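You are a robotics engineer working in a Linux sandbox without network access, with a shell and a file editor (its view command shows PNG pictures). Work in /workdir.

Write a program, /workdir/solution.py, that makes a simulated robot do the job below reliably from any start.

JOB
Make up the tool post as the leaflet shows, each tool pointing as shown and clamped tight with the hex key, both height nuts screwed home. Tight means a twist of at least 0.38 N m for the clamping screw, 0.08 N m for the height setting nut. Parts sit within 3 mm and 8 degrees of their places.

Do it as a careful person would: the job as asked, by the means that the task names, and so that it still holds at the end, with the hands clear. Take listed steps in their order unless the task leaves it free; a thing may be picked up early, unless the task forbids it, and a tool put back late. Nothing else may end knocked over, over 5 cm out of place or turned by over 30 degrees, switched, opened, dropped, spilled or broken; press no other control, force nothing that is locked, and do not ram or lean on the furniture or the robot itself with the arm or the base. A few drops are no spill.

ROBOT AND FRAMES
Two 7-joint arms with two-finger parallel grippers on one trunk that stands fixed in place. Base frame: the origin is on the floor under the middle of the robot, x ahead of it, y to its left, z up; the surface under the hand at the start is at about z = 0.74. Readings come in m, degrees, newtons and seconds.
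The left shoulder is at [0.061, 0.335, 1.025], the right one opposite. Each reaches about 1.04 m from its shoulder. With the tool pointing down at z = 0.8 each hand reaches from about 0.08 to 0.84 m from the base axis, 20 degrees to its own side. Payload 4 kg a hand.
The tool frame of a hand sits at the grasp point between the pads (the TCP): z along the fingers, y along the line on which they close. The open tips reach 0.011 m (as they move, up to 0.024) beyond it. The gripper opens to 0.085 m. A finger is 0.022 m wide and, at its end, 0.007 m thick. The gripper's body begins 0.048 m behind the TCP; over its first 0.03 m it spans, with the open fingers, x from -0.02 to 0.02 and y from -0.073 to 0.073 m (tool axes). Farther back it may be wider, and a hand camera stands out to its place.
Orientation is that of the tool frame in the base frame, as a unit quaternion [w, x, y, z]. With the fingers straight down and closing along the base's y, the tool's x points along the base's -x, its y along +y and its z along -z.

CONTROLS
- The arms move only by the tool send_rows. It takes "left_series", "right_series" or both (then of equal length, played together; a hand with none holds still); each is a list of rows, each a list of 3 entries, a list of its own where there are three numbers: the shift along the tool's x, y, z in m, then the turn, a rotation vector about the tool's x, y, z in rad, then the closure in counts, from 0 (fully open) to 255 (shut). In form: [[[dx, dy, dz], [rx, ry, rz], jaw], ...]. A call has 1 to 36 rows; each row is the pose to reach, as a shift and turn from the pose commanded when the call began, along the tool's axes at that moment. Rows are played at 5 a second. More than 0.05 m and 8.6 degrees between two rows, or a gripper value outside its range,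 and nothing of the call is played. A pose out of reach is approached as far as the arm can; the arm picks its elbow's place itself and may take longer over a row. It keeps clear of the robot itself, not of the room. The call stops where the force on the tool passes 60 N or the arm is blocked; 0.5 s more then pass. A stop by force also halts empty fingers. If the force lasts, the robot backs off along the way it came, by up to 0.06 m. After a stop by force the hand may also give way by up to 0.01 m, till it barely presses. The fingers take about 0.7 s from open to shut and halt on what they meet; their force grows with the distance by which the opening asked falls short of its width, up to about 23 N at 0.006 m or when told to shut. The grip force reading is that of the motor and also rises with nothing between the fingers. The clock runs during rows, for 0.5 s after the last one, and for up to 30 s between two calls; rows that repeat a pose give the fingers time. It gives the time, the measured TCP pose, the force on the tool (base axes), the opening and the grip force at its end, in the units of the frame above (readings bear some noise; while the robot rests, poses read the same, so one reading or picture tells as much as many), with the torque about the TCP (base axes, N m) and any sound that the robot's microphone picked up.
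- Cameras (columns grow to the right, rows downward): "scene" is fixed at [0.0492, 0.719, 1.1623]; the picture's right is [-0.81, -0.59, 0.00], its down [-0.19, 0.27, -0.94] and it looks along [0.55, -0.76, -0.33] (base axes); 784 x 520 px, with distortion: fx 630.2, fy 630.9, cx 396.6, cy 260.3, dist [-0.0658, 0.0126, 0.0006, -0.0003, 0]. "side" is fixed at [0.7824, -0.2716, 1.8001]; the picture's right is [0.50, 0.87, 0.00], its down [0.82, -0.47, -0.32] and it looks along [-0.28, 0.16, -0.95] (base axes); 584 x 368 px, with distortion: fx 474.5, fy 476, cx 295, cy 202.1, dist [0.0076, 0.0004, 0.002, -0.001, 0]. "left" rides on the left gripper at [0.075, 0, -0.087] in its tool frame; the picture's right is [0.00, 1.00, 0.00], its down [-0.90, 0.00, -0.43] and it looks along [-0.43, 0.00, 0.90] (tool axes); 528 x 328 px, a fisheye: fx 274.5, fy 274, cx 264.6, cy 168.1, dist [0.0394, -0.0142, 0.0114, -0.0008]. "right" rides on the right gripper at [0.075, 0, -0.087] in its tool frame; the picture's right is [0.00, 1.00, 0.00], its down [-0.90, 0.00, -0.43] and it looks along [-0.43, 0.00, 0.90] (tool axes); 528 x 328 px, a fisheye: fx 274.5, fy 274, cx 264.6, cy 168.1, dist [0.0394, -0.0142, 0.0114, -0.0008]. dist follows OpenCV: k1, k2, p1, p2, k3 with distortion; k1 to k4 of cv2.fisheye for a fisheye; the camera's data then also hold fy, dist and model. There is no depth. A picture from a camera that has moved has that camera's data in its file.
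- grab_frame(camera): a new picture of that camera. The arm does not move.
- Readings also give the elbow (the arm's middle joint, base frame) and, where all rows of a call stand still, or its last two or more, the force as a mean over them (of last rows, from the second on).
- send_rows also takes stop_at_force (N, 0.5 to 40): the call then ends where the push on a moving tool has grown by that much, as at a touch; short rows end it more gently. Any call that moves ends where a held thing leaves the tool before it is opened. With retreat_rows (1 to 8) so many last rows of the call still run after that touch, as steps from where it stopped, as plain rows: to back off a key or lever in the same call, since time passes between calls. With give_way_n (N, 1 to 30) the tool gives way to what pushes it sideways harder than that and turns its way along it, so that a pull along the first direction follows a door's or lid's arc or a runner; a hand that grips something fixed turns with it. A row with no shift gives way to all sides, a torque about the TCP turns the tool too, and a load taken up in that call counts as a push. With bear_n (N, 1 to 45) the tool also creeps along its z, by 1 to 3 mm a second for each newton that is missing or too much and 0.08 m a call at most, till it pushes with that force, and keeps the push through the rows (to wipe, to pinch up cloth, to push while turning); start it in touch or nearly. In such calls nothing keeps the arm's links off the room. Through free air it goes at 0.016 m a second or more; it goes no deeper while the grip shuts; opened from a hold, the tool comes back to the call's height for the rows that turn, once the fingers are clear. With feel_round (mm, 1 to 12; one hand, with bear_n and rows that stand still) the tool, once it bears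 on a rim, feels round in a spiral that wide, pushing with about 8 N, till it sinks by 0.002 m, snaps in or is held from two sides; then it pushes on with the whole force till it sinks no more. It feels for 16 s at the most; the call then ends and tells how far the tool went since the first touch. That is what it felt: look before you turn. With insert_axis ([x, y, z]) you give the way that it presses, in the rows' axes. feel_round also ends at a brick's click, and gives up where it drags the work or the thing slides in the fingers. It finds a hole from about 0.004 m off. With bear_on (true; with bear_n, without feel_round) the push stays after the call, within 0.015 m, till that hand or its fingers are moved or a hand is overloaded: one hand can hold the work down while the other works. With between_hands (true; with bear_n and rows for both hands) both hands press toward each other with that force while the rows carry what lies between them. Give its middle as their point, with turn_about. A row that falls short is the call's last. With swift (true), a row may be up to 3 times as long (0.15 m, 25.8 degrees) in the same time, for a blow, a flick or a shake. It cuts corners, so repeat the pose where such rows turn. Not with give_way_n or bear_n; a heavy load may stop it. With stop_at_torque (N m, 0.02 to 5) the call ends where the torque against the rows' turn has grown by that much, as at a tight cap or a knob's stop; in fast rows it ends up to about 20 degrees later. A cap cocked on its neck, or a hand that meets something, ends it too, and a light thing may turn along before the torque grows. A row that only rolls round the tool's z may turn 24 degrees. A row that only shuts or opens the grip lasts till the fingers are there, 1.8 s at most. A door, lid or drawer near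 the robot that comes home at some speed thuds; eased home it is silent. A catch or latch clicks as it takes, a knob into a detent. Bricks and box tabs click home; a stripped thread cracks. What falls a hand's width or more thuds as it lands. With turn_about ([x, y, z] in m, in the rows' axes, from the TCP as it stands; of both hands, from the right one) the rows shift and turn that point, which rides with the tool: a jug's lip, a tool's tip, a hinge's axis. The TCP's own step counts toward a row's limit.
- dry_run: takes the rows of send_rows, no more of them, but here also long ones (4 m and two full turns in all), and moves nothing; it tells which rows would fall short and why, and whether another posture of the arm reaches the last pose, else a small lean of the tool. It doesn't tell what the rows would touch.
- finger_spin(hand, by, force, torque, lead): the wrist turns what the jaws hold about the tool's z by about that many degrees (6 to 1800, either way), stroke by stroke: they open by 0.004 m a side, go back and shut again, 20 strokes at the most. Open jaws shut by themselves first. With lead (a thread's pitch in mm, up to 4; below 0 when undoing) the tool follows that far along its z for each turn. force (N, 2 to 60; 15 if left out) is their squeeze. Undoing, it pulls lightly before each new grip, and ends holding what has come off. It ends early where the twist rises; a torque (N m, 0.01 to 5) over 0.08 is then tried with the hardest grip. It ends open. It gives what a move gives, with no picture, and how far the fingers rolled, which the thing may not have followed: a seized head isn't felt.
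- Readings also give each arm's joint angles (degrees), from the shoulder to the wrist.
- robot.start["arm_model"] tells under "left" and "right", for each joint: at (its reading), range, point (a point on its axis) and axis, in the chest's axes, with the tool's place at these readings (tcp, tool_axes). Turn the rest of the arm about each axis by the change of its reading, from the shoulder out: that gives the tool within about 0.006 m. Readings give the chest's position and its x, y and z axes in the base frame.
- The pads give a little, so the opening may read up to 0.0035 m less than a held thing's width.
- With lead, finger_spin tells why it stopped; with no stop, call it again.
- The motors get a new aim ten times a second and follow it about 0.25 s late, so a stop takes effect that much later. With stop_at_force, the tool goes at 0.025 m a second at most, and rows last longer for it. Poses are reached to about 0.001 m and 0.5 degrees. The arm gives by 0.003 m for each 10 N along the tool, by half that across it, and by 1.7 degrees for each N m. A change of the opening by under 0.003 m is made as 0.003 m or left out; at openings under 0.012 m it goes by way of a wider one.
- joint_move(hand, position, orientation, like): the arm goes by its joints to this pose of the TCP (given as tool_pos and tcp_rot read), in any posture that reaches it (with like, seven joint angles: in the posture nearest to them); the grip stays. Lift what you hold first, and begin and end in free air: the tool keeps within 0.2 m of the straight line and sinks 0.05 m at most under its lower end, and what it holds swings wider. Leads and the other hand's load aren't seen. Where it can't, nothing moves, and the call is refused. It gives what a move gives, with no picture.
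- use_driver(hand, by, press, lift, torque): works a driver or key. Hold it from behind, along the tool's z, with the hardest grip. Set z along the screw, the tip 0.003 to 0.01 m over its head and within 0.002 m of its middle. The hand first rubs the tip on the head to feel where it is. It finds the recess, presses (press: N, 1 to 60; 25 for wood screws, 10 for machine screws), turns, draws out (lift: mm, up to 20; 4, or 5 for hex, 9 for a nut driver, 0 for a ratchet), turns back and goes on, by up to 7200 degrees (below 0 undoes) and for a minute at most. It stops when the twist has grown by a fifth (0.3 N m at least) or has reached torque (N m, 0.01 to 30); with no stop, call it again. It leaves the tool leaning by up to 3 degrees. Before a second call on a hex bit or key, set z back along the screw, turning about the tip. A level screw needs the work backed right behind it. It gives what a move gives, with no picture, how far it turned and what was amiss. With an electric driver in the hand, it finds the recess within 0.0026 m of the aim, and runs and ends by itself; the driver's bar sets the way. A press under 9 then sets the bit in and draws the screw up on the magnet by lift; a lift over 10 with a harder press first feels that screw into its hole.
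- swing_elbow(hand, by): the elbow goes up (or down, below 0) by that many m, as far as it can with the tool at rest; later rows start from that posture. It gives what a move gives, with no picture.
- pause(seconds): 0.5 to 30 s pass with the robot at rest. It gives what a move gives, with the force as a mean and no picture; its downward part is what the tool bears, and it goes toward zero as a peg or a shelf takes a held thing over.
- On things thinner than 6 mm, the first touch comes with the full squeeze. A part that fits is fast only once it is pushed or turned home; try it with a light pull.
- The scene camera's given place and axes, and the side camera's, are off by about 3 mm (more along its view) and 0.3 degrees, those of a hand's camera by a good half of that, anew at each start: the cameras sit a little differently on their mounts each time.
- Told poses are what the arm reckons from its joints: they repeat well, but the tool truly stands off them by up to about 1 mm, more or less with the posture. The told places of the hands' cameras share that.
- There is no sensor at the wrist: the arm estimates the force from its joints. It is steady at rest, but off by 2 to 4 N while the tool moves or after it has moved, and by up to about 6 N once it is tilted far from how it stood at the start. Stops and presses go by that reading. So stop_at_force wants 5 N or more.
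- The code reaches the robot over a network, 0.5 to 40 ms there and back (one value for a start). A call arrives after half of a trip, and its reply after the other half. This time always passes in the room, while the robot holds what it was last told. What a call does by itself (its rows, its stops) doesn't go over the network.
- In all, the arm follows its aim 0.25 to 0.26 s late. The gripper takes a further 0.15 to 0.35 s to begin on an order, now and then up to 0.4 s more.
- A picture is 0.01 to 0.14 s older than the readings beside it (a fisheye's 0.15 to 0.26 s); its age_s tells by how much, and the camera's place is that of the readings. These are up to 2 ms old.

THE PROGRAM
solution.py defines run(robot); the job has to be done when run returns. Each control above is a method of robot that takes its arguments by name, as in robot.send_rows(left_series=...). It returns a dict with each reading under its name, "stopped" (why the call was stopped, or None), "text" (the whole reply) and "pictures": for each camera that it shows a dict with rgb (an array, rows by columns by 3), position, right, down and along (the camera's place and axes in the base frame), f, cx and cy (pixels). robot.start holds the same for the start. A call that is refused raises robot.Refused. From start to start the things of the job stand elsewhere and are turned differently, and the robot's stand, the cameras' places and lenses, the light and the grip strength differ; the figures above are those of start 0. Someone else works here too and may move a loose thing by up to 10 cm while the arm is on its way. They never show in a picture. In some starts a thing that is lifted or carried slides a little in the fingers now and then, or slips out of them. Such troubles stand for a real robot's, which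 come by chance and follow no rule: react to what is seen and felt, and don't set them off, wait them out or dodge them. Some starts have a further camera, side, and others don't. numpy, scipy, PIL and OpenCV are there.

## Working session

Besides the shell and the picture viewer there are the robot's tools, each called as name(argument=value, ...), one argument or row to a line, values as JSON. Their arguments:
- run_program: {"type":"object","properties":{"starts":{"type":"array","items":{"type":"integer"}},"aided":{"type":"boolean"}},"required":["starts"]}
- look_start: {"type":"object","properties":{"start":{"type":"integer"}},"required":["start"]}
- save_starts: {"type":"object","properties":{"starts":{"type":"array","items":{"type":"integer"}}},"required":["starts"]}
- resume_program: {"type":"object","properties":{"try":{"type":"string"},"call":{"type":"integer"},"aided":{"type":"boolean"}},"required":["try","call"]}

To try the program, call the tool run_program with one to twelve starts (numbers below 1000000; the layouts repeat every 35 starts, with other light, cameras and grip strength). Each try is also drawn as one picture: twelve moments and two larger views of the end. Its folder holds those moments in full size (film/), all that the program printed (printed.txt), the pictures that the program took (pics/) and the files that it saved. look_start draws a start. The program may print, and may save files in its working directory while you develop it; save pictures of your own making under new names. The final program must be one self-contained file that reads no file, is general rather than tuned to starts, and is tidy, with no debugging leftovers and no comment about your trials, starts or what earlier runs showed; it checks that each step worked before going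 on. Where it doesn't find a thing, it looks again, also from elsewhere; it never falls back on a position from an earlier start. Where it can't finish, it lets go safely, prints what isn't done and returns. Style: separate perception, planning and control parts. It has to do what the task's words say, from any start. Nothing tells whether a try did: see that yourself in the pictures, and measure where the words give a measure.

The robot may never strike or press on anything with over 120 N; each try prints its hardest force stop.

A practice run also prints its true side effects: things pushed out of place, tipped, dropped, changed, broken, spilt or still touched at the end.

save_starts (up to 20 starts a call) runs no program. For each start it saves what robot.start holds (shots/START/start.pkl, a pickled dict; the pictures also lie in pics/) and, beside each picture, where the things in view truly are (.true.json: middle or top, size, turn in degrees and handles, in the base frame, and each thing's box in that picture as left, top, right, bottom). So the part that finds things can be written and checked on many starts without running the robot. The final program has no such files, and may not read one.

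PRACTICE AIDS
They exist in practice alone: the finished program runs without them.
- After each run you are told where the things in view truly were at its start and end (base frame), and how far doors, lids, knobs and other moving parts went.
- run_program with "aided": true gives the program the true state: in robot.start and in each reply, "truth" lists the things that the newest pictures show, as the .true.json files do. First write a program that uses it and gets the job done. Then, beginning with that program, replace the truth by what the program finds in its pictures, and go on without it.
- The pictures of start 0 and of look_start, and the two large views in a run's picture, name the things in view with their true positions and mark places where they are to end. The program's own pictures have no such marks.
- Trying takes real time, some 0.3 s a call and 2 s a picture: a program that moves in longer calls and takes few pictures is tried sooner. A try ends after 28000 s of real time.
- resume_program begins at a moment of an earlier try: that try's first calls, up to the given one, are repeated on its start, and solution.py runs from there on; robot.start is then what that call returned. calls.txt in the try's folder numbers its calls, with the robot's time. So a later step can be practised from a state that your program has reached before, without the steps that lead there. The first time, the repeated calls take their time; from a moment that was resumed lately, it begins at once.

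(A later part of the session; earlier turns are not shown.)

```bash
cd /workdir && cat src/00_head.py src/40_reach.py src/44_grasps.py src/46_plan.py
```

```text
"""Make up the quick-change tool post as its leaflet shows.

Sections: geometry, shapes of the things, perception, planning, control, and the job itself.
Lengths are in metres (the shape tables in millimetres), angles in degrees, poses are 4 x 4 matrices.
"""
import collections
import functools
import itertools
import math

import cv2
import numpy as np
from scipy.sparse import csgraph
from scipy.spatial import ConvexHull, cKDTree
from scipy.spatial.transform import Rotation

# ======================================================================================================
# Geometry
# ======================================================================================================

MM = 0.001
BENCH = 0.74
X, Y, Z = np.eye(3)


def unit(v):
    v = np.asarray(v, float)
    return v / (np.linalg.norm(v, axis=-1, keepdims=True) + 1e-12)


def spin(vector):
    """Rotation matrix of a rotation vector in radians."""
    return cv2.Rodrigues(np.array(vector, float))[0]


def rotvec(matrix):
    return Rotation.from_matrix(matrix).as_rotvec()


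def rot(axis, degrees):
    return spin(unit(axis) * math.radians(degrees))


def swing(a, b):
    """Rotation vector of the shortest turn from direction a to direction b."""
    c = np.cross(a, b)
    return unit(c) * math.atan2(np.linalg.norm(c), np.dot(a, b))


def angle(a, b):
    return math.degrees(math.acos(np.clip(unit(a) @ unit(b), -1, 1)))


def wrap(degrees):
    return (degrees + 180) % 360 - 180


def pose(position=(0, 0, 0), rotation=np.eye(3)):
    T = np.eye(4)
    T[:3, :3], T[:3, 3] = rotation, position
    return T


def inverse(T):
    return pose(-T[:3, :3].T @ T[:3, 3], T[:3, :3].T)


def apply(T, points):
    return np.asarray(points, float) @ T[:3, :3].T + T[:3, 3]


def shifted(T, shift):
    return pose(T[:3, 3] + shift, T[:3, :3])


def turned(T, rotation, about):
    """The pose T after a turn about a fixed point."""
    return pose(about + rotation @ (T[:3, 3] - about), rotation @ T[:3, :3])


def frame(z, y):
    """Rotation with the given z axis and a y axis as near to y as can be."""
    z = unit(z)
    x = unit(np.cross(y, z))
    return np.c_[x, np.cross(z, x), z]


def between(point, low, high):
    """Whether a point lies between two corners, as seen from above."""
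    return (low[:2] < point[:2]).all() and (point[:2] < high[:2]).all()


def heading(v):
    return math.degrees(math.atan2(v[1], v[0]))


def level(degrees):
    return rot(Z, degrees) @ X


# ======================================================================================================
# Planning
# ======================================================================================================

DOWN = np.diag([-1.0, 1.0, -1.0])
CAMERA = pose([0.075, 0, -0.087], frame([-0.43, 0, 0.903], [-0.903, 0, -0.43]))


class Reach:
    """What an arm can reach with its elbow up."""

    def __init__(self, model, chest):
        points, tool_z = np.array(model['point']), np.array(model['tool_axes'][2])
        self.shoulder = chest + points[1]
        self.upper, self.fore = np.linalg.norm(points[3] - points[1]), np.linalg.norm(points[5] - points[3])
        self.hand = np.linalg.norm(np.array(model['tcp']) - points[5])
        self.roll_sign = np.sign(np.dot(model['axis'][6], tool_z))

    def posture(self, poses):
        """Distance from shoulder to wrist, bend of the wrist and roll of the last joint, for poses of the tool."""
        T = np.asarray(poses)
        z = T[..., :3, 2]
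        span = T[..., :3, 3] - self.hand * z - self.shoulder
        length = np.linalg.norm(span, axis=-1, keepdims=True)
        along = span / length
        a = (self.upper ** 2 - self.fore ** 2 + length ** 2) / (2 * length)
        elbow = a * along + np.sqrt((self.upper ** 2 - a ** 2).clip(0)) * unit(Z - along * along[..., 2:])
        forearm = unit(span - elbow)
        hinge = np.cross(z, forearm)
        bend = np.degrees(np.arccos((forearm * z).sum(-1).clip(-1, 1)))
        roll = np.degrees(np.arctan2((hinge * T[..., :3, 0]).sum(-1), (hinge * T[..., :3, 1]).sum(-1)))
        return length[..., 0], bend, roll

    def slack(self, poses):
        """How much farther the arm could stretch."""
        return self.upper + self.fore - self.posture(poses)[0]

    def strain(self, poses, roll=None):
        """0 for an easy pose, growing towards the arm's limits, infinite beyond them."""
        length, bend, own_roll = self.posture(poses)
        roll = own_roll if roll is None else roll
        slack = self.upper + self.fore - length
        nearness = np.array([(0.06 - slack) / 0.052, (0.45 - length) / 0.13, (bend - 95) / 17, (45 - bend) / 27,
                             (abs(roll) - 110) / 58]).clip(0)
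        return np.where(nearness.max(0) > 1, np.inf, (nearness ** 2).sum(0))

    def line(self, start, goal, roll, step=0.045, turn=8.0):
        """Poses on a straight way, rolling the way round that the last joint (now at `roll`) allows."""
        leans = [swing(-Z, T[:3, 2]) for T in (start, goal)]
        yaws = [heading(-(spin(-lean) @ T[:3, 0])) for lean, T in zip(leans, (start, goal))]
        short = wrap(yaws[1] - yaws[0])
        best = None
        for by in (short, short - math.copysign(360, short)):
            sweep = abs(by) + math.degrees(np.linalg.norm(leans[1] - leans[0]))
            n = max(1, math.ceil(np.linalg.norm(goal[:3, 3] - start[:3, 3]) / step), math.ceil(sweep / turn))
            poses = [pose(start[:3, 3] + t * (goal - start)[:3, 3],
                          spin(leans[0] + t * (leans[1] - leans[0])) @ rot(Z, yaws[0] + t * by) @ DOWN)
                     for t in np.arange(n + 1) / n]
            rolls = np.unwrap(np.r_[roll, self.posture(poses)[2]], period=360)[1:]
            if best is None or abs(rolls[-1]) < abs(best[1][-1]):
                best = poses[1:], rolls[1:]
            if abs(rolls[-1]) < 180:
                break
        return best


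def camera_pose(target, azimuth, dip, distance):
    """Tool pose whose camera looks at the target, facing that azimuth and dipped so far below the level."""
    along = rot(Z, azimuth) @ rot(Y, dip)
    return pose(np.asarray(target) - distance * along[:, 0], frame(along[:, 0], along[:, 2])) @ inverse(CAMERA)




class Grasp:
    """A way to hold a part: the tool's pose in the part's frame, the opening, and how poor a hold it is.

    The point of the part lies `aside` from the middle of the pads and `depth` behind their tips. A grasp that can bring
    the part to its place has a `lead`: the shift from that place at which the fingers must let go.
    """

    def __init__(self, point, closing, approach, width, aside, depth, cost, lead):
        R = frame(approach, closing)
        self.point, self.width, self.cost = np.array(point) * MM, width * MM, cost
        self.T = pose(self.point - MM * (aside * R[:, 0] + (tip_reach(width) - depth) * R[:, 2]), R)
        self.lead = None if lead is None else pose(np.array(lead) * MM)


def pinches(point, closing, approach, width, pads, cost=0.0, lead=None):
    """Grasps at one point, with the hand either way round. Each of the pads is (pitch, aside, depth)."""
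    return [Grasp(point, sign * closing, rot(closing, pitch) @ approach, width, sign * aside, depth,
                  cost + (pitch / 70) ** 2 + 0.4 * max(0.0, 5.5 - depth), lead)
            for pitch, aside, depth in pads for sign in BOTH]


def either_way(*pads):
    return [(sign * pitch, sign * aside, depth) for pitch, aside, depth in pads for sign in BOTH]


GRASPS = {
    PLUNGERS: [*pinches((-5, 0, 8), Y, -Z, 15.8, [(0, -6, 6.3)], lead=(-12, 0, 0)),
               *pinches((0, 0, 11), Y, -Z, 15.8, [(0, 0, 8), (20, 0, 5.5), (35, 3, 5.5)]),
               *pinches((3, 0, 11), Y, -Z, 15.8, [(45, 0, 4)]),
               *pinches((0, 0, 13), Y, -Z, 15.8, [(0, 0, 2)], 1.0),
               *pinches((7, 0, 8), Y, -X, 15.8, [(0, 0, 10), (0, 0, 2), *either_way((25, 3, 6))]),
               *pinches((0, 0, 11), X, -Z, 19.8, [(0, 0, 8), (25, 0, 5)])],
    SPINDLES: [*pinches((0, 0, 41), Y, -Z, 13.9, [(0, 0, 6), (20, -3, 6)], lead=(0, 0, 2)),
               *pinches((0, 0, 38.5), Y, -Z, 13.9, [(67, -6.5, 5), (82, -6, 8)], lead=(0, 0, 4)),
               *pinches((0, 0, 30), Y, -Z, 21.4, [(37, 4, 6), (52, 4, 6)], 2.0, lead=(0, 0, 4)),
               *pinches((0, 0, 14), Y, Z, 13.9, [(0, 0, 6), (-50, -3, 4), (-98, 0, 6)], 1.0),
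               *pinches((0, 0, 22), rot(Y, -8) @ Z, rot(Y, -8) @ -X, 44, [(0, 0, 7)], 1.5)],
    HOLDERS: [*[grasp for yaw, cost in ((0, 0.0), (45, 0.7), (90, 0.7), (135, 0.7)) for grasp in pinches(
                  (STUD_X, 0, 49), level(yaw), -Z, 7.3, [(0, 0, 6.5), *either_way((18, 0, 6))], cost, lead=(0, 0, 8))],
              *[grasp for s in BOTH for grasp in (
                  *pinches((0, s * 27, 26), X, -Z, 35, [(0, 0, 14), (-s * 45, 0, 12)], 2.0),
                  *pinches((0, s * 30, 19), X, -s * Y, 35, [(0, 0, 14)], 2.0),
                  *[g for t in BOTH for g in pinches((t * 7, s * 27, 19), Z, -t * X, 37.5, [(0, 0, 12), (s * t * 45, 0, 12)], 2.0)])]],
    TOOLS: [*[grasp for x, lead in ((29, 25), (-34, -36)) for z, depth in ((7, 5.5), (9, 4.5))
              for grasp in pinches((x, 0, z), Y, -Z, 11.8, [(0, 0, depth)], lead=(lead, 0, 1.3))],
            *[grasp for roll in (0, 90, 180, 270) for x in (-42, -3, 38) for grasp in pinches(
                np.array([x, 0, 6]) + rot(X, roll) @ Z, rot(X, roll) @ Y, rot(X, roll) @ -Z, 11.9,
                [(0, 0, 5.5), *either_way((25, 7, 4.2))], abs(x) / 60)]],
    SCREWS: [*pinches((0, 0, 26), Y, -Z, 13, [(0, 0, 5), (25, -7, 3.5)], lead=(0, 0, 0)),
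             *pinches((0, 0, 24), Y, -Z, 13, [(37, 7, 3.9), (52, 6, 3.6), (67, 3, 3.7), (82, -1, 5.5)], lead=(0, 0, 1)),
             *pinches((0, 0, 8), Y, Z, 7.5, [(0, 0, 5), (-50, -8, 2.5), (-98, -2, 3.2)], 1.0),
             *pinches((0, 0, 14), rot(Y, -8) @ Z, rot(Y, -8) @ -X, 28.3, [(0, 0, 4.2)], 1.5)],
    NUTS: [*pinches((0, 0, 26), Y, -Z, 21.8, [(0, 0, 7)], lead=(0, 0, 0)),
           *pinches((0, 0, 25), Y, -Z, 21.8, [(20, 2, 6), (38, 4, 7), (53, 4, 7), (68, 3, 7), (98, 0, 8)]),
           *pinches((0, 0, 2), Y, Z, 29.5, [(0, 0, 8), (-40, -3, 7)], 1.0),
           *pinches((0, 0, 15.5), Z, -X, 31, [(0, 0, 8)], 1.5)],
    KEYS: [Grasp((0, 0, 91.7), -Y, X, 6, 0, 15, 0.0, (0, 0, 0)),
           *[grasp for s in BOTH for z, cost in ((32, 0.0), (18, 0.7), (46, 0.7)) for grasp in (
               *pinches((0, 0, z), X, s * Y, 6.9, [(0, 0, 6), *either_way((25, 3, 5))], cost),
               *pinches((0, 0, z), X, s * Y, 6.9, [(0, 0, 2)], cost))]]}

# The ways in which a part may be put down between two grasps.
RESTS = {PLUNGERS: [np.eye(3), rot(Y, -90)], SPINDLES: [np.eye(3), rot(Y, -82)], TOOLS: [np.eye(3)], SCREWS: [rot(Y, -82)],
         HOLDERS: [np.eye(3), rot(X, 90), rot(X, -90)], NUTS: [np.eye(3), rot(Y, -98)], KEYS: []}

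# The free room that each needs about its middle for that.
FOOTPRINTS = {PLUNGERS: 0.025, SPINDLES: 0.032, TOOLS: 0.058, SCREWS: 0.03, HOLDERS: 0.052, NUTS: 0.03, KEYS: 0.06}


def labellings(kind, T):
    """The poses that stand for the same lie of a part; those of a turned part start with its y axis level."""
    if kind.tints is not SILVER:
        return T @ np.array(kind.twins)
    if kind.round or abs(T[2, 2]) < 0.8:
        T = T @ pose(rotation=rot(Z, heading(T[2, :3])))
    return T @ np.array([pose(rotation=rot(Z, a)) for a in range(0, 360, 30 if kind.round else 60)])


@functools.cache
def hands_apart(first, second):
    """Whether two hands can hold a part at once in these grasps, and each can come and go."""
    points = thin(np.vstack(hand_points(round(first.width / MM) + 14)), 0.006)
    shape = hand_shape(round(second.width / MM) + 14)
    return all(shape.depth(apply(pose(b * Z) @ inverse(second.T) @ first.T @ pose(-a * Z), points)).min() > 0.006
               for a, b in ((0, 0), (0.03, 0), (0, 0.03), (0.06, 0), (0, 0.06)))


def meeting(giver, first, taker, second, bench):
    """The cost of a hand-over, and the pose in the air at which the part goes most easily from one grasp to the other."""
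    if not hands_apart(first, second):
        return np.inf, None
    across = giver.sign * (second.T - first.T)[:3, 2]
    middle = (first.T + second.T)[:3, 3] / 2
    angles = np.array(list(itertools.product(range(0, 360, 15), (0, -20, 20), (0, -25, 25))))
    rotations = Rotation.from_euler('yxz', angles, degrees=True).as_matrix() @ frame(Y, X) @ frame(across, [3, 5, 7]).T
    poses = np.array([pose([x, 0, bench + 0.24] - R @ middle, R) for x in (0.4, 0.5) for R in rotations])
    costs = np.tile((angles[:, 1:] ** 2).sum(1) / 2000, 2)
    for arm, grasp in ((giver, first), (taker, second)):
        tools = poses @ grasp.T
        costs = costs + arm.reach.strain(tools) + arm.reach.strain(tools @ pose(-0.06 * Z))
        costs[(tools[:, 2, 2] > 0.05) | (arm.sign * tools[:, 1, 2] > -0.3)] = np.inf
    return costs.min(), poses[costs.argmin()]


class Goal:
    """Poses at any of which a part is wanted, and the grasps that may bring it there, with their leads.

    It comes by way of a place shifted by `via`, and with the given arm, if any.
    """

    def __init__(self, places, leads, via=0.025 * Z, arm=None):
        self.places, self.leads, self.via, self.arm = places, leads, via, arm


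def fitting_leads(kind):
    return {grasp: grasp.lead for grasp in GRASPS[kind] if grasp.lead is not None}


def resting_leads(kind):
    return dict.fromkeys(GRASPS[kind], np.eye(4))


def resting_places(kind, spots):
    return [shifted(resting(kind.shape, rot(Z, yaw) @ rotation, 0), spot)
            for spot in spots for rotation in RESTS[kind] for yaw in range(0, 360, 30)]


Step = collections.namedtuple('Step', 'action arm grasp T')


class Planner:
    """The cheapest chain of picking, putting down and handing over that takes a part to its goal.

    The graph's nodes are holds (an arm and a grasp) and stands (the part's pose now, its places, and free spots). Its
    edges start with hopeful costs, and are checked for room only once a shortest path runs over them.
    """

    PUT, PASS = 5.0, 6.0

    def __init__(self, arms, terrain, part, goal, spots):
        self.terrain, self.kind, self.goal, self.failures = terrain, part.kind, goal, part.failures
        self.holds = [(arm, grasp) for arm in arms for grasp in GRASPS[part.kind]]
        self.stands = [part.T, *goal.places, *resting_places(part.kind, spots)]
        self.first_spot = 1 + len(goal.places)
        self.twins = np.array([labellings(part.kind, T) for T in self.stands])
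        self.twins[1:self.first_spot] = np.array(goal.places)[:, None]
        self.strains = np.array([self._strains(arm, grasp) for arm, grasp in self.holds])
        holder = next((arm for arm in arms if arm.held is part), None)
        self.source = self.holds.index((holder, holder.grasp)) if holder else len(self.holds)
        self.checked = {}

    def _tools(self, grasp, stand):
        lead = self.goal.leads.get(grasp, np.eye(4)) if 0 < stand < self.first_spot else np.eye(4)
        return self.twins[stand] @ lead @ grasp.T

    def _strains(self, arm, grasp):
        tools = self.twins @ grasp.T
        tools[1:self.first_spot] = [self._tools(grasp, stand) for stand in range(1, self.first_spot)]
        possible = (tools[..., 2, 2] < -0.1) & (abs(tools[..., 2, 1]) < 0.55)
        possible[1:self.first_spot, 1:] = False
        possible[1:self.first_spot] &= grasp in self.goal.leads and self.goal.arm in (None, arm)
        possible[self.first_spot:] &= tools[self.first_spot:, :, 2, 2] < -0.45
        before = tools.copy()
        before[..., :3, 3] += 0.035 * Z
        before[1:self.first_spot, :, :3, 3] += self.goal.via - 0.035 * Z
        strains = np.full(possible.shape, np.inf)
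        strains[possible] = (np.maximum(arm.reach.strain(tools[possible]), arm.reach.strain(before[possible]))
                             + 2 * abs(tools[possible][:, 2, 1]))
        return strains

    def _check_stand(self, hold, stand):
        grasp, tools, best = self.holds[hold][1], self._tools(self.holds[hold][1], stand), (np.inf, None)
        for twin in np.argsort(self.strains[hold, stand]):
            if self.strains[hold, stand, twin] < best[0]:
                cost = self.strains[hold, stand, twin] + self.terrain.crowding(tools[twin], grasp.width, grasp.width + SLACK)
                best = min(best, (cost, self.twins[stand, twin]), key=lambda item: item[0])
        return best

    def _may_pass(self, first, second):
        return (first[0] is not second[0] and np.linalg.norm(first[1].point - second[1].point) > 0.04
                and first[1].T[:3, 2] @ second[1].T[:3, 2] < 0.6 and self.kind in (TOOLS, KEYS))

    def solve(self):
        """The cost and the steps; an infinite cost and no steps if there is no way."""
        n, m = len(self.holds), len(self.stands)
        tolls, extras = np.full((2, n + m, n + m), np.inf)
        tolls[n:, :n] = [0.01 + grasp.cost + 3 * self.failures[grasp] for _, grasp in self.holds]
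        tolls[n + 1:n + self.first_spot] = np.inf
        tolls[:n, n + 1:] = np.where(np.arange(1, m) < self.first_spot, 0.01, self.PUT)
        tolls[:n, :n] = [[self.PASS + b[1].cost if self._may_pass(a, b) else np.inf for b in self.holds] for a in self.holds]
        extras[:n, n:], extras[n:, :n], extras[:n, :n] = self.strains.min(2), self.strains.min(2).T, 0
        for hold, stand in np.argwhere(np.isfinite(extras[:n, n:n + self.first_spot])):
            self._check(hold, n + stand, extras)
        for _ in range(1500):
            costs, before = csgraph.dijkstra(csgraph.csgraph_from_dense(tolls + extras, null_value=np.inf),
                                             indices=self.source, return_predecessors=True)
            path = [n + 1 + costs[n + 1:n + self.first_spot].argmin()]
            if np.isinf(costs[path[0]]):
                break
            while path[0] != self.source:
                path.insert(0, before[path[0]])
            edges = list(zip(path, path[1:]))
            if not sum(self._check(*sorted(edge), extras) for edge in edges):
                return costs[path[-1]], [self._step(*edge) for edge in edges]
        return np.inf, []

    def _check(self, hold, other, extras):
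        """Find the true cost of an edge; tells whether that was still to do."""
        if (hold, other) in self.checked:
            return False
        n = len(self.holds)
        cost, self.checked[hold, other] = (self._check_stand(hold, other - n) if other >= n else
                                           meeting(*self.holds[hold], *self.holds[other], self.terrain.bench))
        extras[hold, other] = extras[other, hold] = cost
        return True

    def _step(self, source, target):
        n = len(self.holds)
        action = 'pick' if source >= n else 'pass' if target < n else 'place' if target < n + self.first_spot else 'put'
        return Step(action, *self.holds[target if target < n else source], self.checked[tuple(sorted((source, target)))])


def plan_push(arms, part, terrain, whole, front):
    """A short push with the shut fingers that gives a hemmed-in part the most room: the arm, where it starts, the shift.

    The terrain is given without the part and with it; the part has to stay well behind the bench's front edge.
    """
    skin = apply(part.T, part.shape.skin)
    floor = max(skin[:, 2].min(), np.percentile(terrain.read(terrain.top, skin), 25))
    core = np.maximum(skin - 0.0015 * unit(skin - part.middle), floor * Z - X - Y)
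    room = cv2.distanceTransform((terrain.top < floor + 0.003).astype(np.uint8), cv2.DIST_L2, 5).clip(0, 30)
    tips = hand_points(0)[0]
    tips = tips[tips[:, 2] > (tip_reach(0) - 8) * MM]
    best = (np.inf, None)
    for azimuth in range(0, 360, 15):
        way, across = level(azimuth), level(azimuth + 90)
        ends = list(itertools.takewhile(
            lambda d: terrain.gap(core + d * way, 0) > -0.002 and (skin + d * way)[:, 0].min() > front + 0.03,
            np.arange(0.004, 0.05, 0.004)))[2:]
        if not ends:
            continue
        rooms = [terrain.read(room, skin + d * way) for d in ends]
        gains = [r.min() + r.mean() + 50 * d for r, d in zip(rooms, ends)]
        distance = ends[np.argmax(gains)]
        back = (skin[abs((skin - part.middle) @ across) < 0.008] @ way).min()
        for yaw, lean in itertools.product(range(0, 360, 90), [0 * X, *(0.45 * level(a) for a in range(0, 360, 45))]):
            R = spin(lean) @ rot(Z, azimuth + yaw) @ DOWN
            points = tips @ R.T
            start = pose((back - 0.004 - (points @ way).max()) * way + (floor + 0.002 - points[:, 2].min()) * Z
                         + (part.middle - points.mean(0)) @ across * across, R)
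            path = [shifted(start, d * way) for d in np.linspace(0, distance + 0.004, 5)]
            for arm in arms:
                cost = arm.reach.strain([shifted(start, 0.035 * Z), *path]).max() + np.linalg.norm(lean) - max(gains) / 4
                if cost < best[0]:
                    cost += whole.crowding(start, 0.0) + max(terrain.crowding(T, 0.0) for T in path)
                    best = min(best, (cost, (arm, start, (distance + 0.004) * way)), key=lambda item: item[0])
    return best[1]
```

```bash
cd /workdir && cat src/72_handling.py src/90_job.py src/35_world.py
```

```text
class Porter(Scout):
    """Fetching parts: picking, putting down, and handing over."""

    def gauge(self, arm, *views):
        """Measure how the part sits in the fingers, and notice if it has slid.

        A hand's own camera sees a long part edge on, and cannot tell that; the other hand's can.
        """
        part, views = arm.held, views or [arm.look()]
        across = views[0].arm is not arm
        others = self.world.bodies([part]) + [Body(hand_shape(round(arm.width / MM)), arm.T)] * across
        held = (part, arm.T, arm.grasp, arm.first_grip, views, others)
        best = gauge_grip(*held, (1.2, 0.7, 1.0), 1.5) if across else gauge_grip(*held)
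        if best.match < 0.65 and (across or part.kind not in (TOOLS, KEYS)):
            slid = gauge_slide(*held)
            note('slid?', best.match, slid.match)
            if slid.match > best.match + 0.12:
                best, arm.first_grip = slid, inverse(arm.T) @ slid.T
        change = inverse(arm.T) @ best.T @ inverse(arm.grip)    # dev
        note('gauge', (apply(change, apply(arm.grip, part.shape.middle)) - apply(arm.grip, part.shape.middle)) / MM, np.degrees(rotvec(change[:3, :3])), best.match, view=views[0], bodies=[best, *others[-1:]])
        part.T, part.match, arm.grip = best.T, best.match, inverse(arm.T) @ best.T

    def pick(self, arm, part, grasp):
        terrain, goal = self.terrain([part]), part.T @ grasp.T
        slack = min((0.016, 0.011, SLACK), key=lambda s: terrain.crowding(goal, grasp.width, grasp.width + s))
        up = -downhill(goal)
        part.failures[grasp] += 1
        self.go(arm, shifted(goal, 0.035 * up), grasp.width + slack)
        view, others = arm.look(), self.world.bodies([part])
        views, part.views = [view, *part.views], []
        refine(part, views, others, BENCH)
        refit(part, [view], (0.6, 0.6, 0.1), (0.1, 0.1, 1), others, (4, 2.5, 1.5), slack=0.05)
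        note('hover', (part.T @ grasp.T - goal)[:3, 3] / MM, part.match, view=view, bodies=[part])
        if part.match < 0.85 * part.kind.seen:
            raise Missing(part)
        if arm.push(part.T @ grasp.T, 12, step=0.02) > 0.002 or not arm.take(part, grasp):
            note('missed', (arm.T - part.T @ grasp.T)[:3, 3] / MM, arm.width / MM, arm.force)
            arm.set_jaw(jaw_for(grasp.width + slack))
            arm.move(0.04 * up)
            raise Trouble(f'the fingers did not get hold of the {part.kind.name}')
        note('took', arm.width / MM, grasp.width / MM, arm.reading('grasp_force'))
        arm.play([shifted(arm.T, z * MM * Z) for z in (2, 5, 9, 13, 17, 22, 28, 38, 50, 50, 50)])
        self.gauge(arm)
        part.failures[grasp] -= 1

    def put_down(self, arm, T):
        self.go(arm, arm.carrying(shifted(T, 0.025 * Z)))
        self.gauge(arm)
        arm.glide(arm.carrying(shifted(T, 0.006 * Z)), step=0.01)
        arm.push(arm.carrying(shifted(T, -0.5 * MM * Z)), 6, step=0.002)
        arm.held.T = T
        arm.release()
        arm.play([shifted(arm.T, z * MM * Z) for z in (4, 10, 20, 40)])

    def set_down(self, arm):
        """Lower what is held on a free spot by touch alone and let go; it then has to be looked for."""
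        part = arm.held
        spots = self.free_spots(part)
        if not spots:
            raise Trouble(f'there is no room to put the {part.kind.name} down')
        above = 0.03 + part.middle[2] - apply(arm.T, load_of(arm))[:, 2].min()
        poses = [shifted(turned(arm.T, rot(Z, yaw), part.middle), spot + above * Z - part.middle)
                 for spot in spots for yaw in range(0, 360, 30)]
        terrain = self.terrain()
        self.go(arm, min(poses, key=lambda T: arm.reach.strain(T) + min(terrain.crowding(shifted(T, -0.028 * Z), arm.width), 9)))
        arm.push(shifted(arm.T, -0.045 * Z), 6)
        arm.release(0.014)
        arm.play([shifted(arm.T, z * MM * Z) for z in (4, 10, 20, 40)])
        raise Missing(part)

    def hand_over(self, taker, grasp, T):
        giver = self.other(taker)
        part = giver.held
        self.go(giver, giver.carrying(T))
        goal = part.T @ grasp.T
        aside = unit(np.cross(np.cross(goal[:3, 2], giver.T[:3, 2]), goal[:3, 2]))
        taker.travel(shifted(goal @ pose(-0.07 * Z), 0.05 * aside), self.terrain(), grasp.width + 0.03)
        views = [taker.look()]
        taker.glide(goal @ pose(-0.055 * Z), step=0.02, rest=2)
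        self.gauge(giver, *views, taker.look())
        taker.set_jaw(jaw_for(grasp.width + 0.014))
        taker.glide(part.T @ grasp.T @ pose(-0.045 * Z), step=0.02)
        if part.match < part.kind.seen or taker.push(part.T @ grasp.T, 12, step=0.02) > 0.002 or not taker.take(part, grasp):
            taker.set_jaw(jaw_for(grasp.width + 0.014))
            taker.glide(taker.T @ pose(-0.07 * Z), step=0.02)
            raise Trouble(f'the {part.kind.name} could not be handed over')
        note('took', taker.width / MM, grasp.width / MM, taker.force, giver.force)
        giver.release(0.014)
        giver.glide(giver.T @ pose(-0.07 * Z), step=0.02)
        self.gauge(taker)

    def free_spots(self, part, keep_clear=()):
        world = self.world
        terrain = Terrain([*world.obstacles([part]), *keep_clear], BENCH)
        middle = world.home[:3, 3]
        return terrain.free_spots([world.front, middle[1] - 0.48], middle + [0.1, 0.48, 0], FOOTPRINTS[part.kind], 10)

    def spare(self, kind, point):
        """The part of a kind that is in a hand, or else the loose one nearest to a point."""
        for _ in range(2):
            parts = [part for part in self.world.parts if part.kind is kind and not part.seat]
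            if parts:
                return min(parts, key=lambda part: np.linalg.norm(part.middle - point) + (part in self.loose()))
            self.search_all()
        raise Trouble(f'no {kind.name} is to be seen')

    def bring(self, part, goal):
        """Get a part into a grasp that can take it to its goal; gives that last step."""
        for _ in range(10):
            cost, steps = Planner(self.arms, self.terrain([part]), part, goal, self.free_spots(part)).solve()
            note('plan', part.kind.name, cost, steps=steps)
            if steps and steps[0].action == 'place':
                return steps[0]
            action, arm, grasp, T = steps[0] if steps else (None, self.arm_near(part.middle), None, None)
            if action == 'pass':
                self.hand_over(arm, grasp, T)
            elif action == 'put':
                self.put_down(arm, T)
            elif part not in self.loose():
                raise Trouble(f'there is no way on with the {part.kind.name}')
            elif not part.views:
                self.inspect(arm, part)
            elif action == 'pick' and sum(part.failures.values()) < 2:
                part.T = T
                self.pick(arm, part, grasp)
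            else:
                self.push_free(part)
        raise Trouble(f'the {part.kind.name} did not get into the right grasp')

    def push_free(self, part):
        """Push a part that the fingers cannot get at into the open; it then has to be looked for again."""
        part.failures.clear()
        push = plan_push(self.arms, part, self.terrain([part]), self.terrain(), self.world.front)
        if push:
            arm, start, shift = push
            self.go(arm, shifted(start, 0.035 * Z), 0.0)
            if arm.push(start, 8, step=0.01) < 0.004:
                arm.push(shifted(arm.T, shift), 10)
                arm.move(-0.003 * unit(shift))
            note('pushed', shift / MM, (arm.T - start)[:3, 3] / MM)
            arm.move(0.04 * Z)
        raise Missing(part)

    def lay_aside(self, part, keep_clear=()):
        places = resting_places(part.kind, self.free_spots(part, keep_clear))
        step = self.bring(part, Goal(places, resting_leads(part.kind)))
        self.put_down(step.arm, step.T)

    def upright(self, arm, tips, width, yaws=range(0, 360, 15), but=()):
        """The easiest pose that has the fingers straight down with their tips at a point."""
        poses = [pose(tips + tip_reach(width / MM) * MM * Z, rot(Z, yaw) @ DOWN) for yaw in yaws]
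        terrain = self.terrain(but)
        costs = arm.reach.strain(poses) + abs(arm.reach.posture(poses)[2] - arm.roll) / 400
        return poses[np.argmin(costs + [min(terrain.crowding(T, width), 9) for T in poses])]

    def feel_height(self, arm, top, force=8):
        """Press the shut fingers on a spot; tells by how much it stands higher than it should."""
        goal = self.upright(arm, top + 0.014 * Z, 0)
        self.go(arm, goal, 0.0)
        arm.push(shifted(goal, -0.019 * Z), force, step=0.003)
        error = arm.T[2, 3] - goal[2, 3] + 0.014
        note('height', error / MM, arm.force)
        arm.glide(goal, step=0.01)
        return error


class Job(Mover):
    """The leaflet's steps in their order, each tried again when it goes wrong."""

    def steps(self):
        fit = {PLUNGERS: self.fit_plunger, SPINDLES: self.fit_spindle, HOLDERS: self.fit_holder, TOOLS: self.fit_tool,
               SCREWS: self.fit_screw, NUTS: self.fit_nut}
        fitting = [(f'fit {seat.name}', functools.partial(fit[seat.kind], seat)) for seat in SEATS]
        return [('find the things', self.survey), ('draw the block within reach', self.draw_in), *fitting[:-2],
                *[(f'tighten {seat.name}', functools.partial(self.tighten, seat)) for seat in SCREW_SEATS],
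                ('put the key back', self.return_key), *fitting[-2:],
                *[(f'check {seat.name}', functools.partial(self.fit_spindle, seat)) for seat in SPINDLE_SEATS],
                ('put the block back', self.push_back)]

    def attempt(self, name, action, tries=10):
        """Tells whether the action got done."""
        trouble = None
        for failures in range(tries):
            note('STEP', name, failures, job=self)
            try:
                if trouble:
                    self.recover(trouble, failures)
                action()
                return True
            except Trouble as error:
                print(f'{name}: {error}')
                trouble = error
        return False

    def recover(self, trouble, failures):
        if isinstance(trouble, Missing):
            self.look_for(trouble.part, failures > 1)
        elif failures % 2 == 0 and self.world.home is not None:
            self.empty_hands()
            if failures % 4 == 0:
                self.search_all()

    def empty_hands(self):
        """Put down what is held; where that fails, it may not sit in the fingers as it is thought to."""
        try:
            for arm in self.arms:
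                if arm.held and arm.held.kind is KEYS:
                    self.return_key()
                elif arm.held:
                    self.lay_aside(arm.held)
        except Trouble:
            for arm in self.arms:
                if arm.held:
                    self.set_down(arm)
            raise

    def let_be(self):
        """Put down whatever is held, and take both hands away."""
        if any(arm.held for arm in self.arms):
            self.attempt('put down what is held', self.empty_hands, 2)
        for arm in self.arms:
            self.attempt(f'take the {arm.side} hand away', functools.partial(self.park, arm), 2)

    def carry_out(self, first=0):
        steps = self.steps()[first:]
        while steps and self.attempt(*steps[0]):
            steps.pop(0)
        self.let_be()
        print('Not done: ' + ', '.join(name for name, _ in steps) if steps else 'The tool post is made up.')


def run(robot):
    Job(robot).carry_out()


class World:
    """What is known of the bench and the things on it."""

    def __init__(self, bench):
        self.bench, self.front = bench, None
        self.block, self.leaflet, self.fixtures, self.parts = None, None, [], []
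        self.home = None        # where the block stood at first
        self.key_home = None    # where the key belongs

    def lacking(self):
        return {kind: kind.count - sum(part.kind is kind for part in self.parts) for kind in KINDS}

    def bounds(self):
        """The corners of the part of the bench that belongs to the job."""
        return self.home[:3, 3] - [0.3, 0.55, 0], self.home[:3, 3] + [0.26, 0.55, 0]

    def move_block(self, T):
        for part in self.parts:
            if part.seat:
                part.T = T @ inverse(self.block.T) @ part.T
        self.block.T = T

    def track_block(self, view):
        """Follow small moves of the block; tells whether the picture shows it."""
        block = Body(BLOCK, self.block.T)
        refit(block, [view], (2, 2, 0.01), (0.01, 0.01, 1), self.parts, (6, 4, 2.5, 1.5), slack=0.2)
        self.block.match = block.match
        if block.match > 0.45:
            self.move_block(block.T)
        return block.match > 0.45

    @property
    def rest(self):
        return next((body for body in self.fixtures if body.shape is REST), None)

    def note_key_home(self, key):
        """Take the key's pose as its place, unless it has left its rest since it was first seen."""
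        if self.key_home is None or self.rest is None or np.linalg.norm(key.middle - self.rest.middle) < 0.028:
            self.key_home = key.T

    def bodies(self, but=()):
        return [b for b in (self.block, *self.fixtures, *self.parts) if b and b not in but]

    def obstacles(self, but=()):
        return self.bodies(but) + ([self.leaflet, Body(LEAFLET_STAND, self.leaflet.T)] if self.leaflet else [])

    def blind_areas(self):
        """The leaflet and the floor before the bench, where no part is to be looked for."""
        areas = [np.array([(self.front + 0.003 - x, y, self.bench) for x, y in ((0, -1), (0, 1), (0.4, 1), (0.4, -1))])]
        if self.leaflet:
            areas.append(apply(self.leaflet.T, [up * LEAFLET_UP + y * Y for up, y in (
                (-0.002, -0.218), (-0.002, 0.218), (0.3, 0.218), (0.3, -0.218))]))
        return areas

    def around(self, offset, half):
        """Cells of the bench about a spot given from the block."""
        cells = self.block.T[:3, 3] + offset + grid_points((-half, half), (-half, half), 0.003, 0).reshape(-1, 3)
        cells[:, 2] = self.bench
        return cells

    def find_block(self, views, near):
        relief = Relief(views, self.bench, near - 0.16, near + 0.16)
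        cells = near + grid_points((-0.04, 0.04), (-0.04, 0.04), 0.002, 0).reshape(-1, 3)
        block = find_fixture(relief, views, BLOCK, cells, range(-30, 31))
        if block:
            self.move_block(shifted(block.T, (self.block.T - block.T)[2, 3] * Z))
        return block is not None

    def find_fixtures(self, views):
        middle = self.block.T[:3, 3]
        relief = Relief(views, self.bench, middle - [0.33, 0.45, 0], middle + [0.2, 0.45, 0], 15)
        self.front = relief.front_edge(middle[0] - 0.2)
        boards = [find_fixture(relief, views, BOARDS[side], self.around([-0.05, side * 0.245, 0], 0.07), range(-25, 26),
                               [self.block]) for side in BOTH]
        self.fixtures = [board for board in boards if board]
        cells = relief.cells([BOARD_TOP], WOOD, -1)
        cells = cells[(cells[:, 0] > self.front) & outside(cells, self.bodies(), 0.02)]
        rest = find_fixture(relief, views, REST, cells, range(180), self.bodies()) if len(cells) else None
        self.fixtures += [rest] if rest else []
        relief = Relief(views, self.bench, middle - [0, 0.33, 0], middle + [0.35, 0.33, 0])
        self.leaflet = find_fixture(relief, views, LEAFLET, self.around([0.17, 0, 0], 0.1), range(-25, 26), self.bodies())

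    def find_parts(self, wanted, views, low, high, but=()):
        return find_parts(wanted, views, self.bodies(but), self.bench, np.maximum(low[:2], [self.front, -1]), high,
                          self.blind_areas())


def calibrate(block, views):
    """Fit the block and the camera's seat on the hand to views of the block from several sides."""
    block_moves, seat = Freedom(block.T, (5, 5, 0.7), (0.1, 0.1, 3)), Freedom(None, (1.5, 1.5, 2.5), 0.3)
    adjust([Link(block, view, [block_moves], [seat, Freedom(None, 0.3, 0.03)]) for view in views], (7, 5, 3, 2, 1.5))
    return seat.local
```

```bash
cd /workdir && cat src/12_shapes.py src/60_arm.py src/42_terrain.py
```

```text
BOTH = (1, -1)
BLOCK_TOP, HOLDER_HEIGHT, BOARD_TOP = 76, 37.5, 9

# The block: x runs along the tools, the dovetails are at +y and -y, z = 0 is the bench.
BLOCK = Shape('block', [
    prism([(a * x, b * y) for a in BOTH for b in BOTH for x, y in ((60, 80), (55, 85))], 0, 14),
    box(-37.7, 37.7, -69.8, 69.8, 14, 30), box(-41.9, 41.9, -41.9, 41.9, 30, BLOCK_TOP), hexagon(14.8, BLOCK_TOP, 83),
    *[prism([(-16.4, s * 41.9), (16.4, s * 41.9), (22.5, s * 50.9), (-22.5, s * 50.9)], 30, BLOCK_TOP) for s in BOTH]],
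    [*[Round(15, 56, BLOCK_TOP, 0, s * 21) for s in BOTH],
     *[box(-8.3, 8.3, s * 30, s * 50.9, 45.7, 62.3) for s in BOTH]], step=3, skin_step=4)

# The holder: the groove is at -x, the slot for the tool at +x.
STUD_X, HOLE_X, HOLE_Y, SLOT_FLOOR = -4, 8.5, 26, 8.7
HOLDER = Shape('holder', [
    box(-8.4, 0, -42, 42, 0, HOLDER_HEIGHT), box(0, 17.5, -42, 42, 0, SLOT_FLOOR),
    box(0, 17.5, -42, 42, 23.7, HOLDER_HEIGHT), Round(7.3, HOLDER_HEIGHT, 55, STUD_X),
    *[prism([(-17.5, s * 17.6), (-8.4, s * 23.5), (-8.4, s * 42), (-17.5, s * 42)], 0, HOLDER_HEIGHT) for s in BOTH]],
    [Round(8.5, 30, HOLDER_HEIGHT, HOLE_X, s * HOLE_Y) for s in BOTH], step=2)

# The tool: its point is at +x, with the gold insert on top.
TOOL = Shape('tool', [box(-54, 43.7, -5.9, 5.9, 0, 12), prism([(43.7, -5.9), (43.7, 5.9), (52.5, 0)], 0, 12),
                      prism([(43.7, -4.9), (43.7, 4.9), (54, 0)], 12, 13)], step=2, middle=(0, 0, 6))
TOOL_ENDS = Shape('ends', TOOL.solids, [box(-51.5, 36, -9, 9, -3, 16)], step=1.2, middle=(0, 0, 6))    # outside its holder
TOOL_TIPS = Shape('tips', TOOL.solids, [box(-50, 41, -9, 9, -3, 16)], step=1.2, middle=(0, 0, 6))
INSERT = np.array([(x, side * 0.45 * (54 - x), 13) for x in (45.5, 47.5, 49.5, 51.5) for side in (0, 1, -1)]) * MM
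PLUNGER = Shape('plunger', [box(-9.9, 9.9, -7.9, 7.9, 0, 15.9)])
PLUNGER_FACE = np.array([(-9.9, y, z) for y in (-3, 0, 3) for z in (5, 8, 11)]) * MM
SPINDLE = Shape('spindle', [Round(13.9, 0.4, 28), Round(21.4, 28, 31.6), hexagon(13.9, 31.6, 43.7)])
SPINDLE_TOP = Shape('top', [hexagon(13.9, 43.5, 43.7)], step=0.8)
SCREW = Shape('screw', [Round(7, 0.3, 20), Round(12.7, 20, 28)], [Round(6.6, 24, 28)], step=1.2)
SCREW_TOP = Shape('top', [Round(12.9, 27.9, 28)], step=0.8)
NUT = Shape('nut', [Round(29.5, 0, 4), Round(15.3, 4, 19.2), Round(21.8, 19.2, 31)], [Round(9.4, 0, 31)])


def hex_bar(*stations):
    """Pieces of a hexagonal bar that lies in the x-z plane, through stations (x, z, its direction there)."""
    rings = [[(x - r * math.sin(math.radians(a)), y, z + r * math.cos(math.radians(a))) for r, y in polygon(6, 6.9)]
             for x, z, a in stations]
    return [Solid(a + b) for a, b in zip(rings, rings[1:])]


# The hex key: the long arm runs up z from its tip, the short arm along +x.
KEY = Shape('key', hex_bar((0, 0, 90), (0, 82.3, 90), (1.3, 87, 60), (4.7, 90.4, 30), (9.4, 91.7, 0), (32.7, 91.7, 0)),
            step=2, skin_step=2.5, middle=(0, 0, 55))
REST = Shape('rest', [box(-65, 65, -35, 35, 0, 8), *[box(x - 4, x + 4, -30, 30, 8, 16) for x in (-42.3, 42.3)]],
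             step=3, skin_step=4)

SOCKETS = ((-50, 24, 39, 15), (5, 16.5, 31, 8.4), (55, 16.5, 31, 8.4))    # y, diameter, top, bore
SOCKET_X, SOCKET_FLOOR = -25, 11


def board_shape(side):
    cradles = [box(x - 4, x + 4, side * (20 + y0), side * (20 + y1), z0, z1) for x in (30, 90)
               for y0, y1, z0, z1 in ((-11.3, 11.3, BOARD_TOP, 16), (-11.3, -6.5, 16, 19.5), (6.5, 11.3, 16, 19.5))]
    return Shape('board', [box(-115, 115, -85, 85, 0, BOARD_TOP), *cradles,
                           *[Round(d, BOARD_TOP, top, SOCKET_X, side * y) for y, d, top, _ in SOCKETS]],
                 [Round(bore, BOARD_TOP, top, SOCKET_X, side * y) for y, _, top, bore in SOCKETS], step=3, skin_step=4)


BOARDS = {side: board_shape(side) for side in BOTH}
SLABS = (REST, *BOARDS.values())

# The leaflet stands on its lower edge and leans back, towards +x.
LEAFLET_UP = rot(Y, 32) @ Z
LEAFLET = Shape('leaflet', [Solid([up * LEAFLET_UP + y * Y + back * X
                                   for up in (0, 305) for y in (-215, 215) for back in (0, 1.5)])], step=6, skin_step=8,
                middle=(0, 0, 0))
LEAFLET_STAND = Shape('stand', [Solid([(x, y, z) for y in (-170, 170) for x, z in ((5, 0), (170, 0), (90, 130))])],
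                      step=20, skin_step=8)


def tip_reach(width):
    """How far the finger tips stand beyond the TCP at an opening (both in millimetres)."""
    return math.sqrt(57.5 ** 2 - (width / 2 - 5.5) ** 2) - 33


def pad_solids(width):
    tip = tip_reach(width)
    return [box(-11, 11, s * width / 2, s * (width / 2 + 7), tip - 37.5, tip) for s in BOTH]


@functools.cache
def hand_shape(width):
    """The gripper, its camera and the wrist in the tool frame, at an opening in whole millimetres."""
    h, tip = width / 2, tip_reach(width)
    backs = [box(-8, 8, s * (h + 7), s * (h + 13), tip - 37.5, tip - 6) for s in BOTH]
    links = [Solid([(a * x, s * y, z) for a in BOTH for x, y, z in (
        (15, h, tip - 36), (15, h + 15, tip - 34), (15, h + 36, tip - 39), (19, 69 + h / 7, -62),
        (20, 69 + h / 7, -92), (20, 6, -62), (20, 6, -92))]) for s in BOTH]
    return Shape('hand', [*pad_solids(width), *backs, *links, box(-20, 20, -40, 40, -104, -46), Round(80, -150, -102),
                          box(-58, -30, -22, 22, -121, -82), box(36, 97, -16, 16, -126, -82),
                          box(30, 82, -48, 48, -175, -142), Round(96, -350, -150)], step=50, skin_step=10)


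@functools.cache
def finger_screen(width):
    """The fingers, a little enlarged, as they stand in their camera's way."""
    h, tip = width / 2, tip_reach(width)
    return Shape('fingers', [solid for s in BOTH for solid in (
        box(-12, 12, s * (h + 0.3), s * (h + 15), tip - 38, tip + 1),
        Solid([(a * x, s * y, z) for a in BOTH for x, y, z in (
            (16, h - 1, tip - 34), (16, h + 16, tip - 31), (17, h + 39, tip - 37), (21, 78, -62), (21, 5, -62))]))],
        step=50, skin_step=50)


# ======================================================================================================
# Control
# ======================================================================================================

SHUT = 255


class Trouble(Exception):
    """A step did not go as planned; it may be tried again after a new look."""


class Missing(Trouble):
    """A part is not where it was last seen, or has left the fingers."""

    def __init__(self, part):
        super().__init__(f'a {part.kind.name} is not where it should be')
        self.part = part


def jaw_for(width):
    return int(np.clip(round((0.0853 - width) / 0.000335), 0, SHUT))


class Arm:
    """One arm with its gripper and camera. Every move starts from the measured pose."""

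    def __init__(self, robot, side, readings):
        self.robot, self.side, self.readings = robot, side, readings
        self.sign = 1 if side == 'left' else -1
        self.reach = Reach(robot.start['arm_model'][side], np.array(robot.start['chest position']))
        self.mount = np.eye(4)
        self.jaw = jaw_for(self.width)
        self.held = None          # the part in the fingers
        self.grasp = None         # the way it is held
        self.grip = None          # its pose in the tool frame
        self.first_grip = None    # that pose as the fingers shut, or after the last slide

    def reading(self, name):
        return self.readings[f'{self.side}_{name}']

    @property
    def T(self):
        w, x, y, z = self.reading('tcp_rot')
        return pose(self.reading('tool_pos'), Rotation.from_quat([x, y, z, w]).as_matrix())

    @property
    def width(self):
        return self.reading('width')

    @property
    def force(self):
        return np.array(self.reading('force'))

    @property
    def roll(self):
        return self.reach.roll_sign * self.reading('joint angles')[6]

    def distance(self, T):
        return np.linalg.norm((self.T - T)[:3, 3])

    def carrying(self, T):
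        """The pose of the tool that puts the held part at T."""
        return T @ inverse(self.grip)

    def call(self, control, **arguments):
        try:
            reply = getattr(self.robot, control)(**arguments)
        except self.robot.Refused as refusal:
            raise Trouble(f'{control} was refused: {refusal}') from None
        self.readings.update(reply)
        if self.held:
            self.held.T = self.T @ self.grip
            if self.width < 0.4 * self.grasp.width or 'left the tool' in (reply['stopped'] or ''):
                part, self.held = self.held, None
                raise Missing(part)
        return reply

    def rows(self, poses):
        back = inverse(self.T)
        return [[(back @ T)[:3, 3].tolist(), rotvec((back @ T)[:3, :3]).tolist(), self.jaw] for T in poses]

    def play(self, poses, **options):
        """Run through the poses; tells why the arm was stopped, if it was."""
        for first in range(0, len(poses), 36):
            if first and self.distance(poses[first - 1]) > 0.004:
                return 'the arm fell short'
            stopped = self.call('send_rows', **{f'{self.side}_series': self.rows(poses[first:first + 36])}, **options)['stopped']
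            if stopped:
                return stopped
        return None

    def glide(self, goal, step=0.045, turn=7.5, rest=0, **options):
        return self.play(self.reach.line(self.T, goal, self.roll, step, turn)[0] + [goal] * rest, **options)

    def move(self, shift, step=0.01, **options):
        return self.glide(shifted(self.T, shift), step, **options)

    def push(self, goal, force, step=0.004):
        """Move on to a pose until something firm resists; gives the distance that is left."""
        left = np.inf
        for _ in range(4):
            stopped = self.glide(goal, step, 2, stop_at_force=force)
            before, left = left, self.distance(goal)
            if not stopped or left > before - MM:
                break
        return left

    def travel(self, goal, terrain, width=None):
        """Go to a pose by a free way and come to rest there; once up, the fingers take the given opening."""
        route = plan_route(self, goal, terrain, width)
        if route is None:
            raise Trouble('there is no free way for the hand')
        for stop in route:
            if (np.abs(stop - self.T).max() > 0.002 or stop is goal) and self.glide(stop, rest=2 * (stop is goal)):
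                raise Trouble('the hand met something on its way')
            if width is not None:
                self.jaw = jaw_for(width)
        if width is not None and abs(self.width - width) > 0.002:
            self.set_jaw(self.jaw)
        if self.distance(goal) > 0.004 or np.abs(self.T - goal)[:3, :3].max() > 0.04:
            raise Trouble('the hand did not get to its place')

    def set_jaw(self, jaw):
        self.jaw = jaw
        self.call('send_rows', **{f'{self.side}_series': [[[0, 0, 0], [0, 0, 0], jaw]]})

    def take(self, part, grasp):
        """Shut the fingers on a part; tells whether they have met something of its width."""
        self.set_jaw(SHUT)
        if -0.0035 < self.width - grasp.width < 0.0028:
            self.held, self.grasp = part, grasp
            self.grip = self.first_grip = inverse(self.T) @ part.T
        return self.held is part

    def release(self, slack=SLACK):
        self.held = None
        self.set_jaw(jaw_for(self.width + slack))

    def twirl(self, degrees, **options):
        """Turn what is between the fingers, stroke by stroke; tells why that stopped, if it did."""
        self.held = None
        stopped = self.call('finger_spin', hand=self.side, by=degrees, **options)['stopped']
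        self.jaw = jaw_for(self.width)
        return stopped

    def view(self, picture):
        view = View(picture, self.mount, [Body(finger_screen(round(self.width / MM)), self.T)])
        view.arm, view.tool = self, self.T
        return view

    def look(self):
        return self.view(self.robot.grab_frame(camera=self.side)['pictures'][self.side])


SLACK = 0.007    # by how much the fingers open beyond a part's width, at the least


@functools.cache
def hand_points(width):
    """Points on the fingers and on the rest of the hand, in the tool frame, at an opening in whole millimetres."""
    shape = hand_shape(width)
    fingers = np.vstack([np.vstack([s.skin(0.0025), s.edges(0.001)[0]]) for s in shape.solids[:4]])
    return fingers, shape.skin[shape.skin[:, 2] < (tip_reach(width) - 33) * MM]


class Terrain:
    """How high things stand over each spot of the bench, plain and widened by some margins."""

    ORIGIN, SIZE, MARGINS = np.array([0.15, -0.75]), (1000, 1500), (0, 1, 3, 6, 12)

    def __init__(self, bodies, bench):
        self.bench = bench
        self.top = np.full(self.SIZE, bench, np.float32)
        for body in bodies:
            for solid in body.shape.solids:
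                self._raise(solid, body.T)
        self.wide = {m: cv2.dilate(self.top, cv2.getStructuringElement(cv2.MORPH_ELLIPSE, (2 * m + 1,) * 2))
                     for m in self.MARGINS}

    def _raise(self, solid, T):
        cells = (apply(T, solid.corners)[:, :2] - self.ORIGIN) / MM
        (x0, y0), (x1, y1) = np.clip([cells.min(0), cells.max(0) + 2], 0, self.SIZE).astype(int)
        planes = solid.planes @ inverse(T)
        slope = np.where(abs(planes[:, 2]) < 1e-4, 1e-4, planes[:, 2])
        spots = np.stack(np.meshgrid(np.arange(x0, x1), np.arange(y0, y1), indexing='ij'), -1) * MM + self.ORIGIN
        heights = -(spots @ planes[:, :2].T + planes[:, 3]) / slope
        top, bottom = heights[..., slope > 0].min(-1), heights[..., slope < 0].max(-1)
        self.top[x0:x1, y0:y1] = np.maximum(self.top[x0:x1, y0:y1], np.where(top > bottom, top, 0))

    def read(self, layer, points):
        i, j = np.round((points[..., :2] - self.ORIGIN) / MM).astype(int).reshape(-1, 2).T
        return layer.take(i * self.SIZE[1] + j, mode='clip')

    def gap(self, points, margin):
        """How far the lowest of the points is above the things within so many millimetres of it."""
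        return (points[..., 2].ravel() - self.read(self.wide[margin], points)).min()

    def crowding(self, T, *widths):
        """0 if the hand stands free at these openings, more as things come near, infinite if it would touch them."""
        fingers, hand = (apply(T, np.vstack(p)) for p in zip(*[hand_points(round(w / MM)) for w in widths]))
        if self.gap(fingers, 1) < 0.0006 or self.gap(hand, 3) < 0.003:
            return np.inf
        return (2.0 * (self.gap(fingers, 3) < 0.0006) + 0.5 * (self.gap(fingers, 6) < 0.0006)
                + 2.0 * (self.gap(hand, 6) < 0.005) + 0.5 * (self.gap(hand, 12) < 0.01))

    def free_spots(self, low, high, radius, count):
        """Level spots well apart, on the bench or on a board, with at least so much room about them."""
        (x0, y0), (x1, y1) = np.clip((np.array([low[:2], high[:2]]) - self.ORIGIN) / MM, 0, self.SIZE).astype(int)
        top, spots = self.top[x0:x1, y0:y1], []
        room = np.max([cv2.distanceTransform(np.pad(abs(top - self.bench - floor * MM) < MM, 1).astype(np.uint8),
                                             cv2.DIST_L2, 5)[1:-1, 1:-1] for floor in (0, BOARD_TOP)], 0) * MM
        while len(spots) < count and room.max() > radius:
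            i, j = np.unravel_index(room.argmax(), room.shape)
            spots.append(np.r_[self.ORIGIN + np.array([x0 + i, y0 + j]) * MM, top[i, j]])
            cv2.circle(room, (int(j), int(i)), 90, 0, -1)
        return spots


def load_of(arm, width=None):
    """Points on the hand, also at a new opening, and on what it holds, in the tool frame."""
    hands = [points for w in {arm.width, width or 0.0} for points in hand_points(round(w / MM))]
    return np.vstack([thin(np.vstack(hands), 0.008), apply(arm.grip, arm.held.shape.skin) if arm.held else np.zeros((0, 3))])


def plan_route(arm, goal, terrain, width=None):
    """Legs that take the hand and its load up, over and down to the goal; None if there is no such way."""
    load = load_of(arm, width)
    far = np.linalg.norm((goal - arm.T)[:2, 3]) > 0.06 or np.abs(goal - arm.T)[:3, :3].max() > 0.5
    home = pose([0.42, arm.sign * 0.24, 1.0], rot(Z, arm.sign * 150) @ DOWN)

    def above(T, lowest):
        T = shifted(T, max(0.0, lowest - apply(T, load)[:, 2].min()) * Z)
        for _ in range(8):
            if arm.reach.slack(T) < 0.009:
                T = shifted(T, 0.003 * unit((arm.reach.shoulder - T[:3, 3]) * [1, 1, 0]))
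        return T

    for detour, height in itertools.product((False, True), (0.08, 0.11, 0.14, 0.18) if far else (0, 0.04, 0.08, 0.11, 0.14)):
        stops = [above(arm.T, terrain.bench + height), *[home] * detour, above(goal, terrain.bench + height)]
        roll, clear = arm.roll, True
        for a, b in zip(stops, stops[1:]):
            poses, rolls = arm.reach.line(a, b, roll, 0.015, 8)
            roll = rolls[-1]
            clear = (clear and arm.reach.slack(poses).min() > 0.004 and arm.reach.posture(poses)[1].max() < 117
                     and terrain.gap(np.array([apply(T, load) for T in [a, *poses]]), 12) > 0.012)
        if clear:
            return [*stops, goal]
    return None
```

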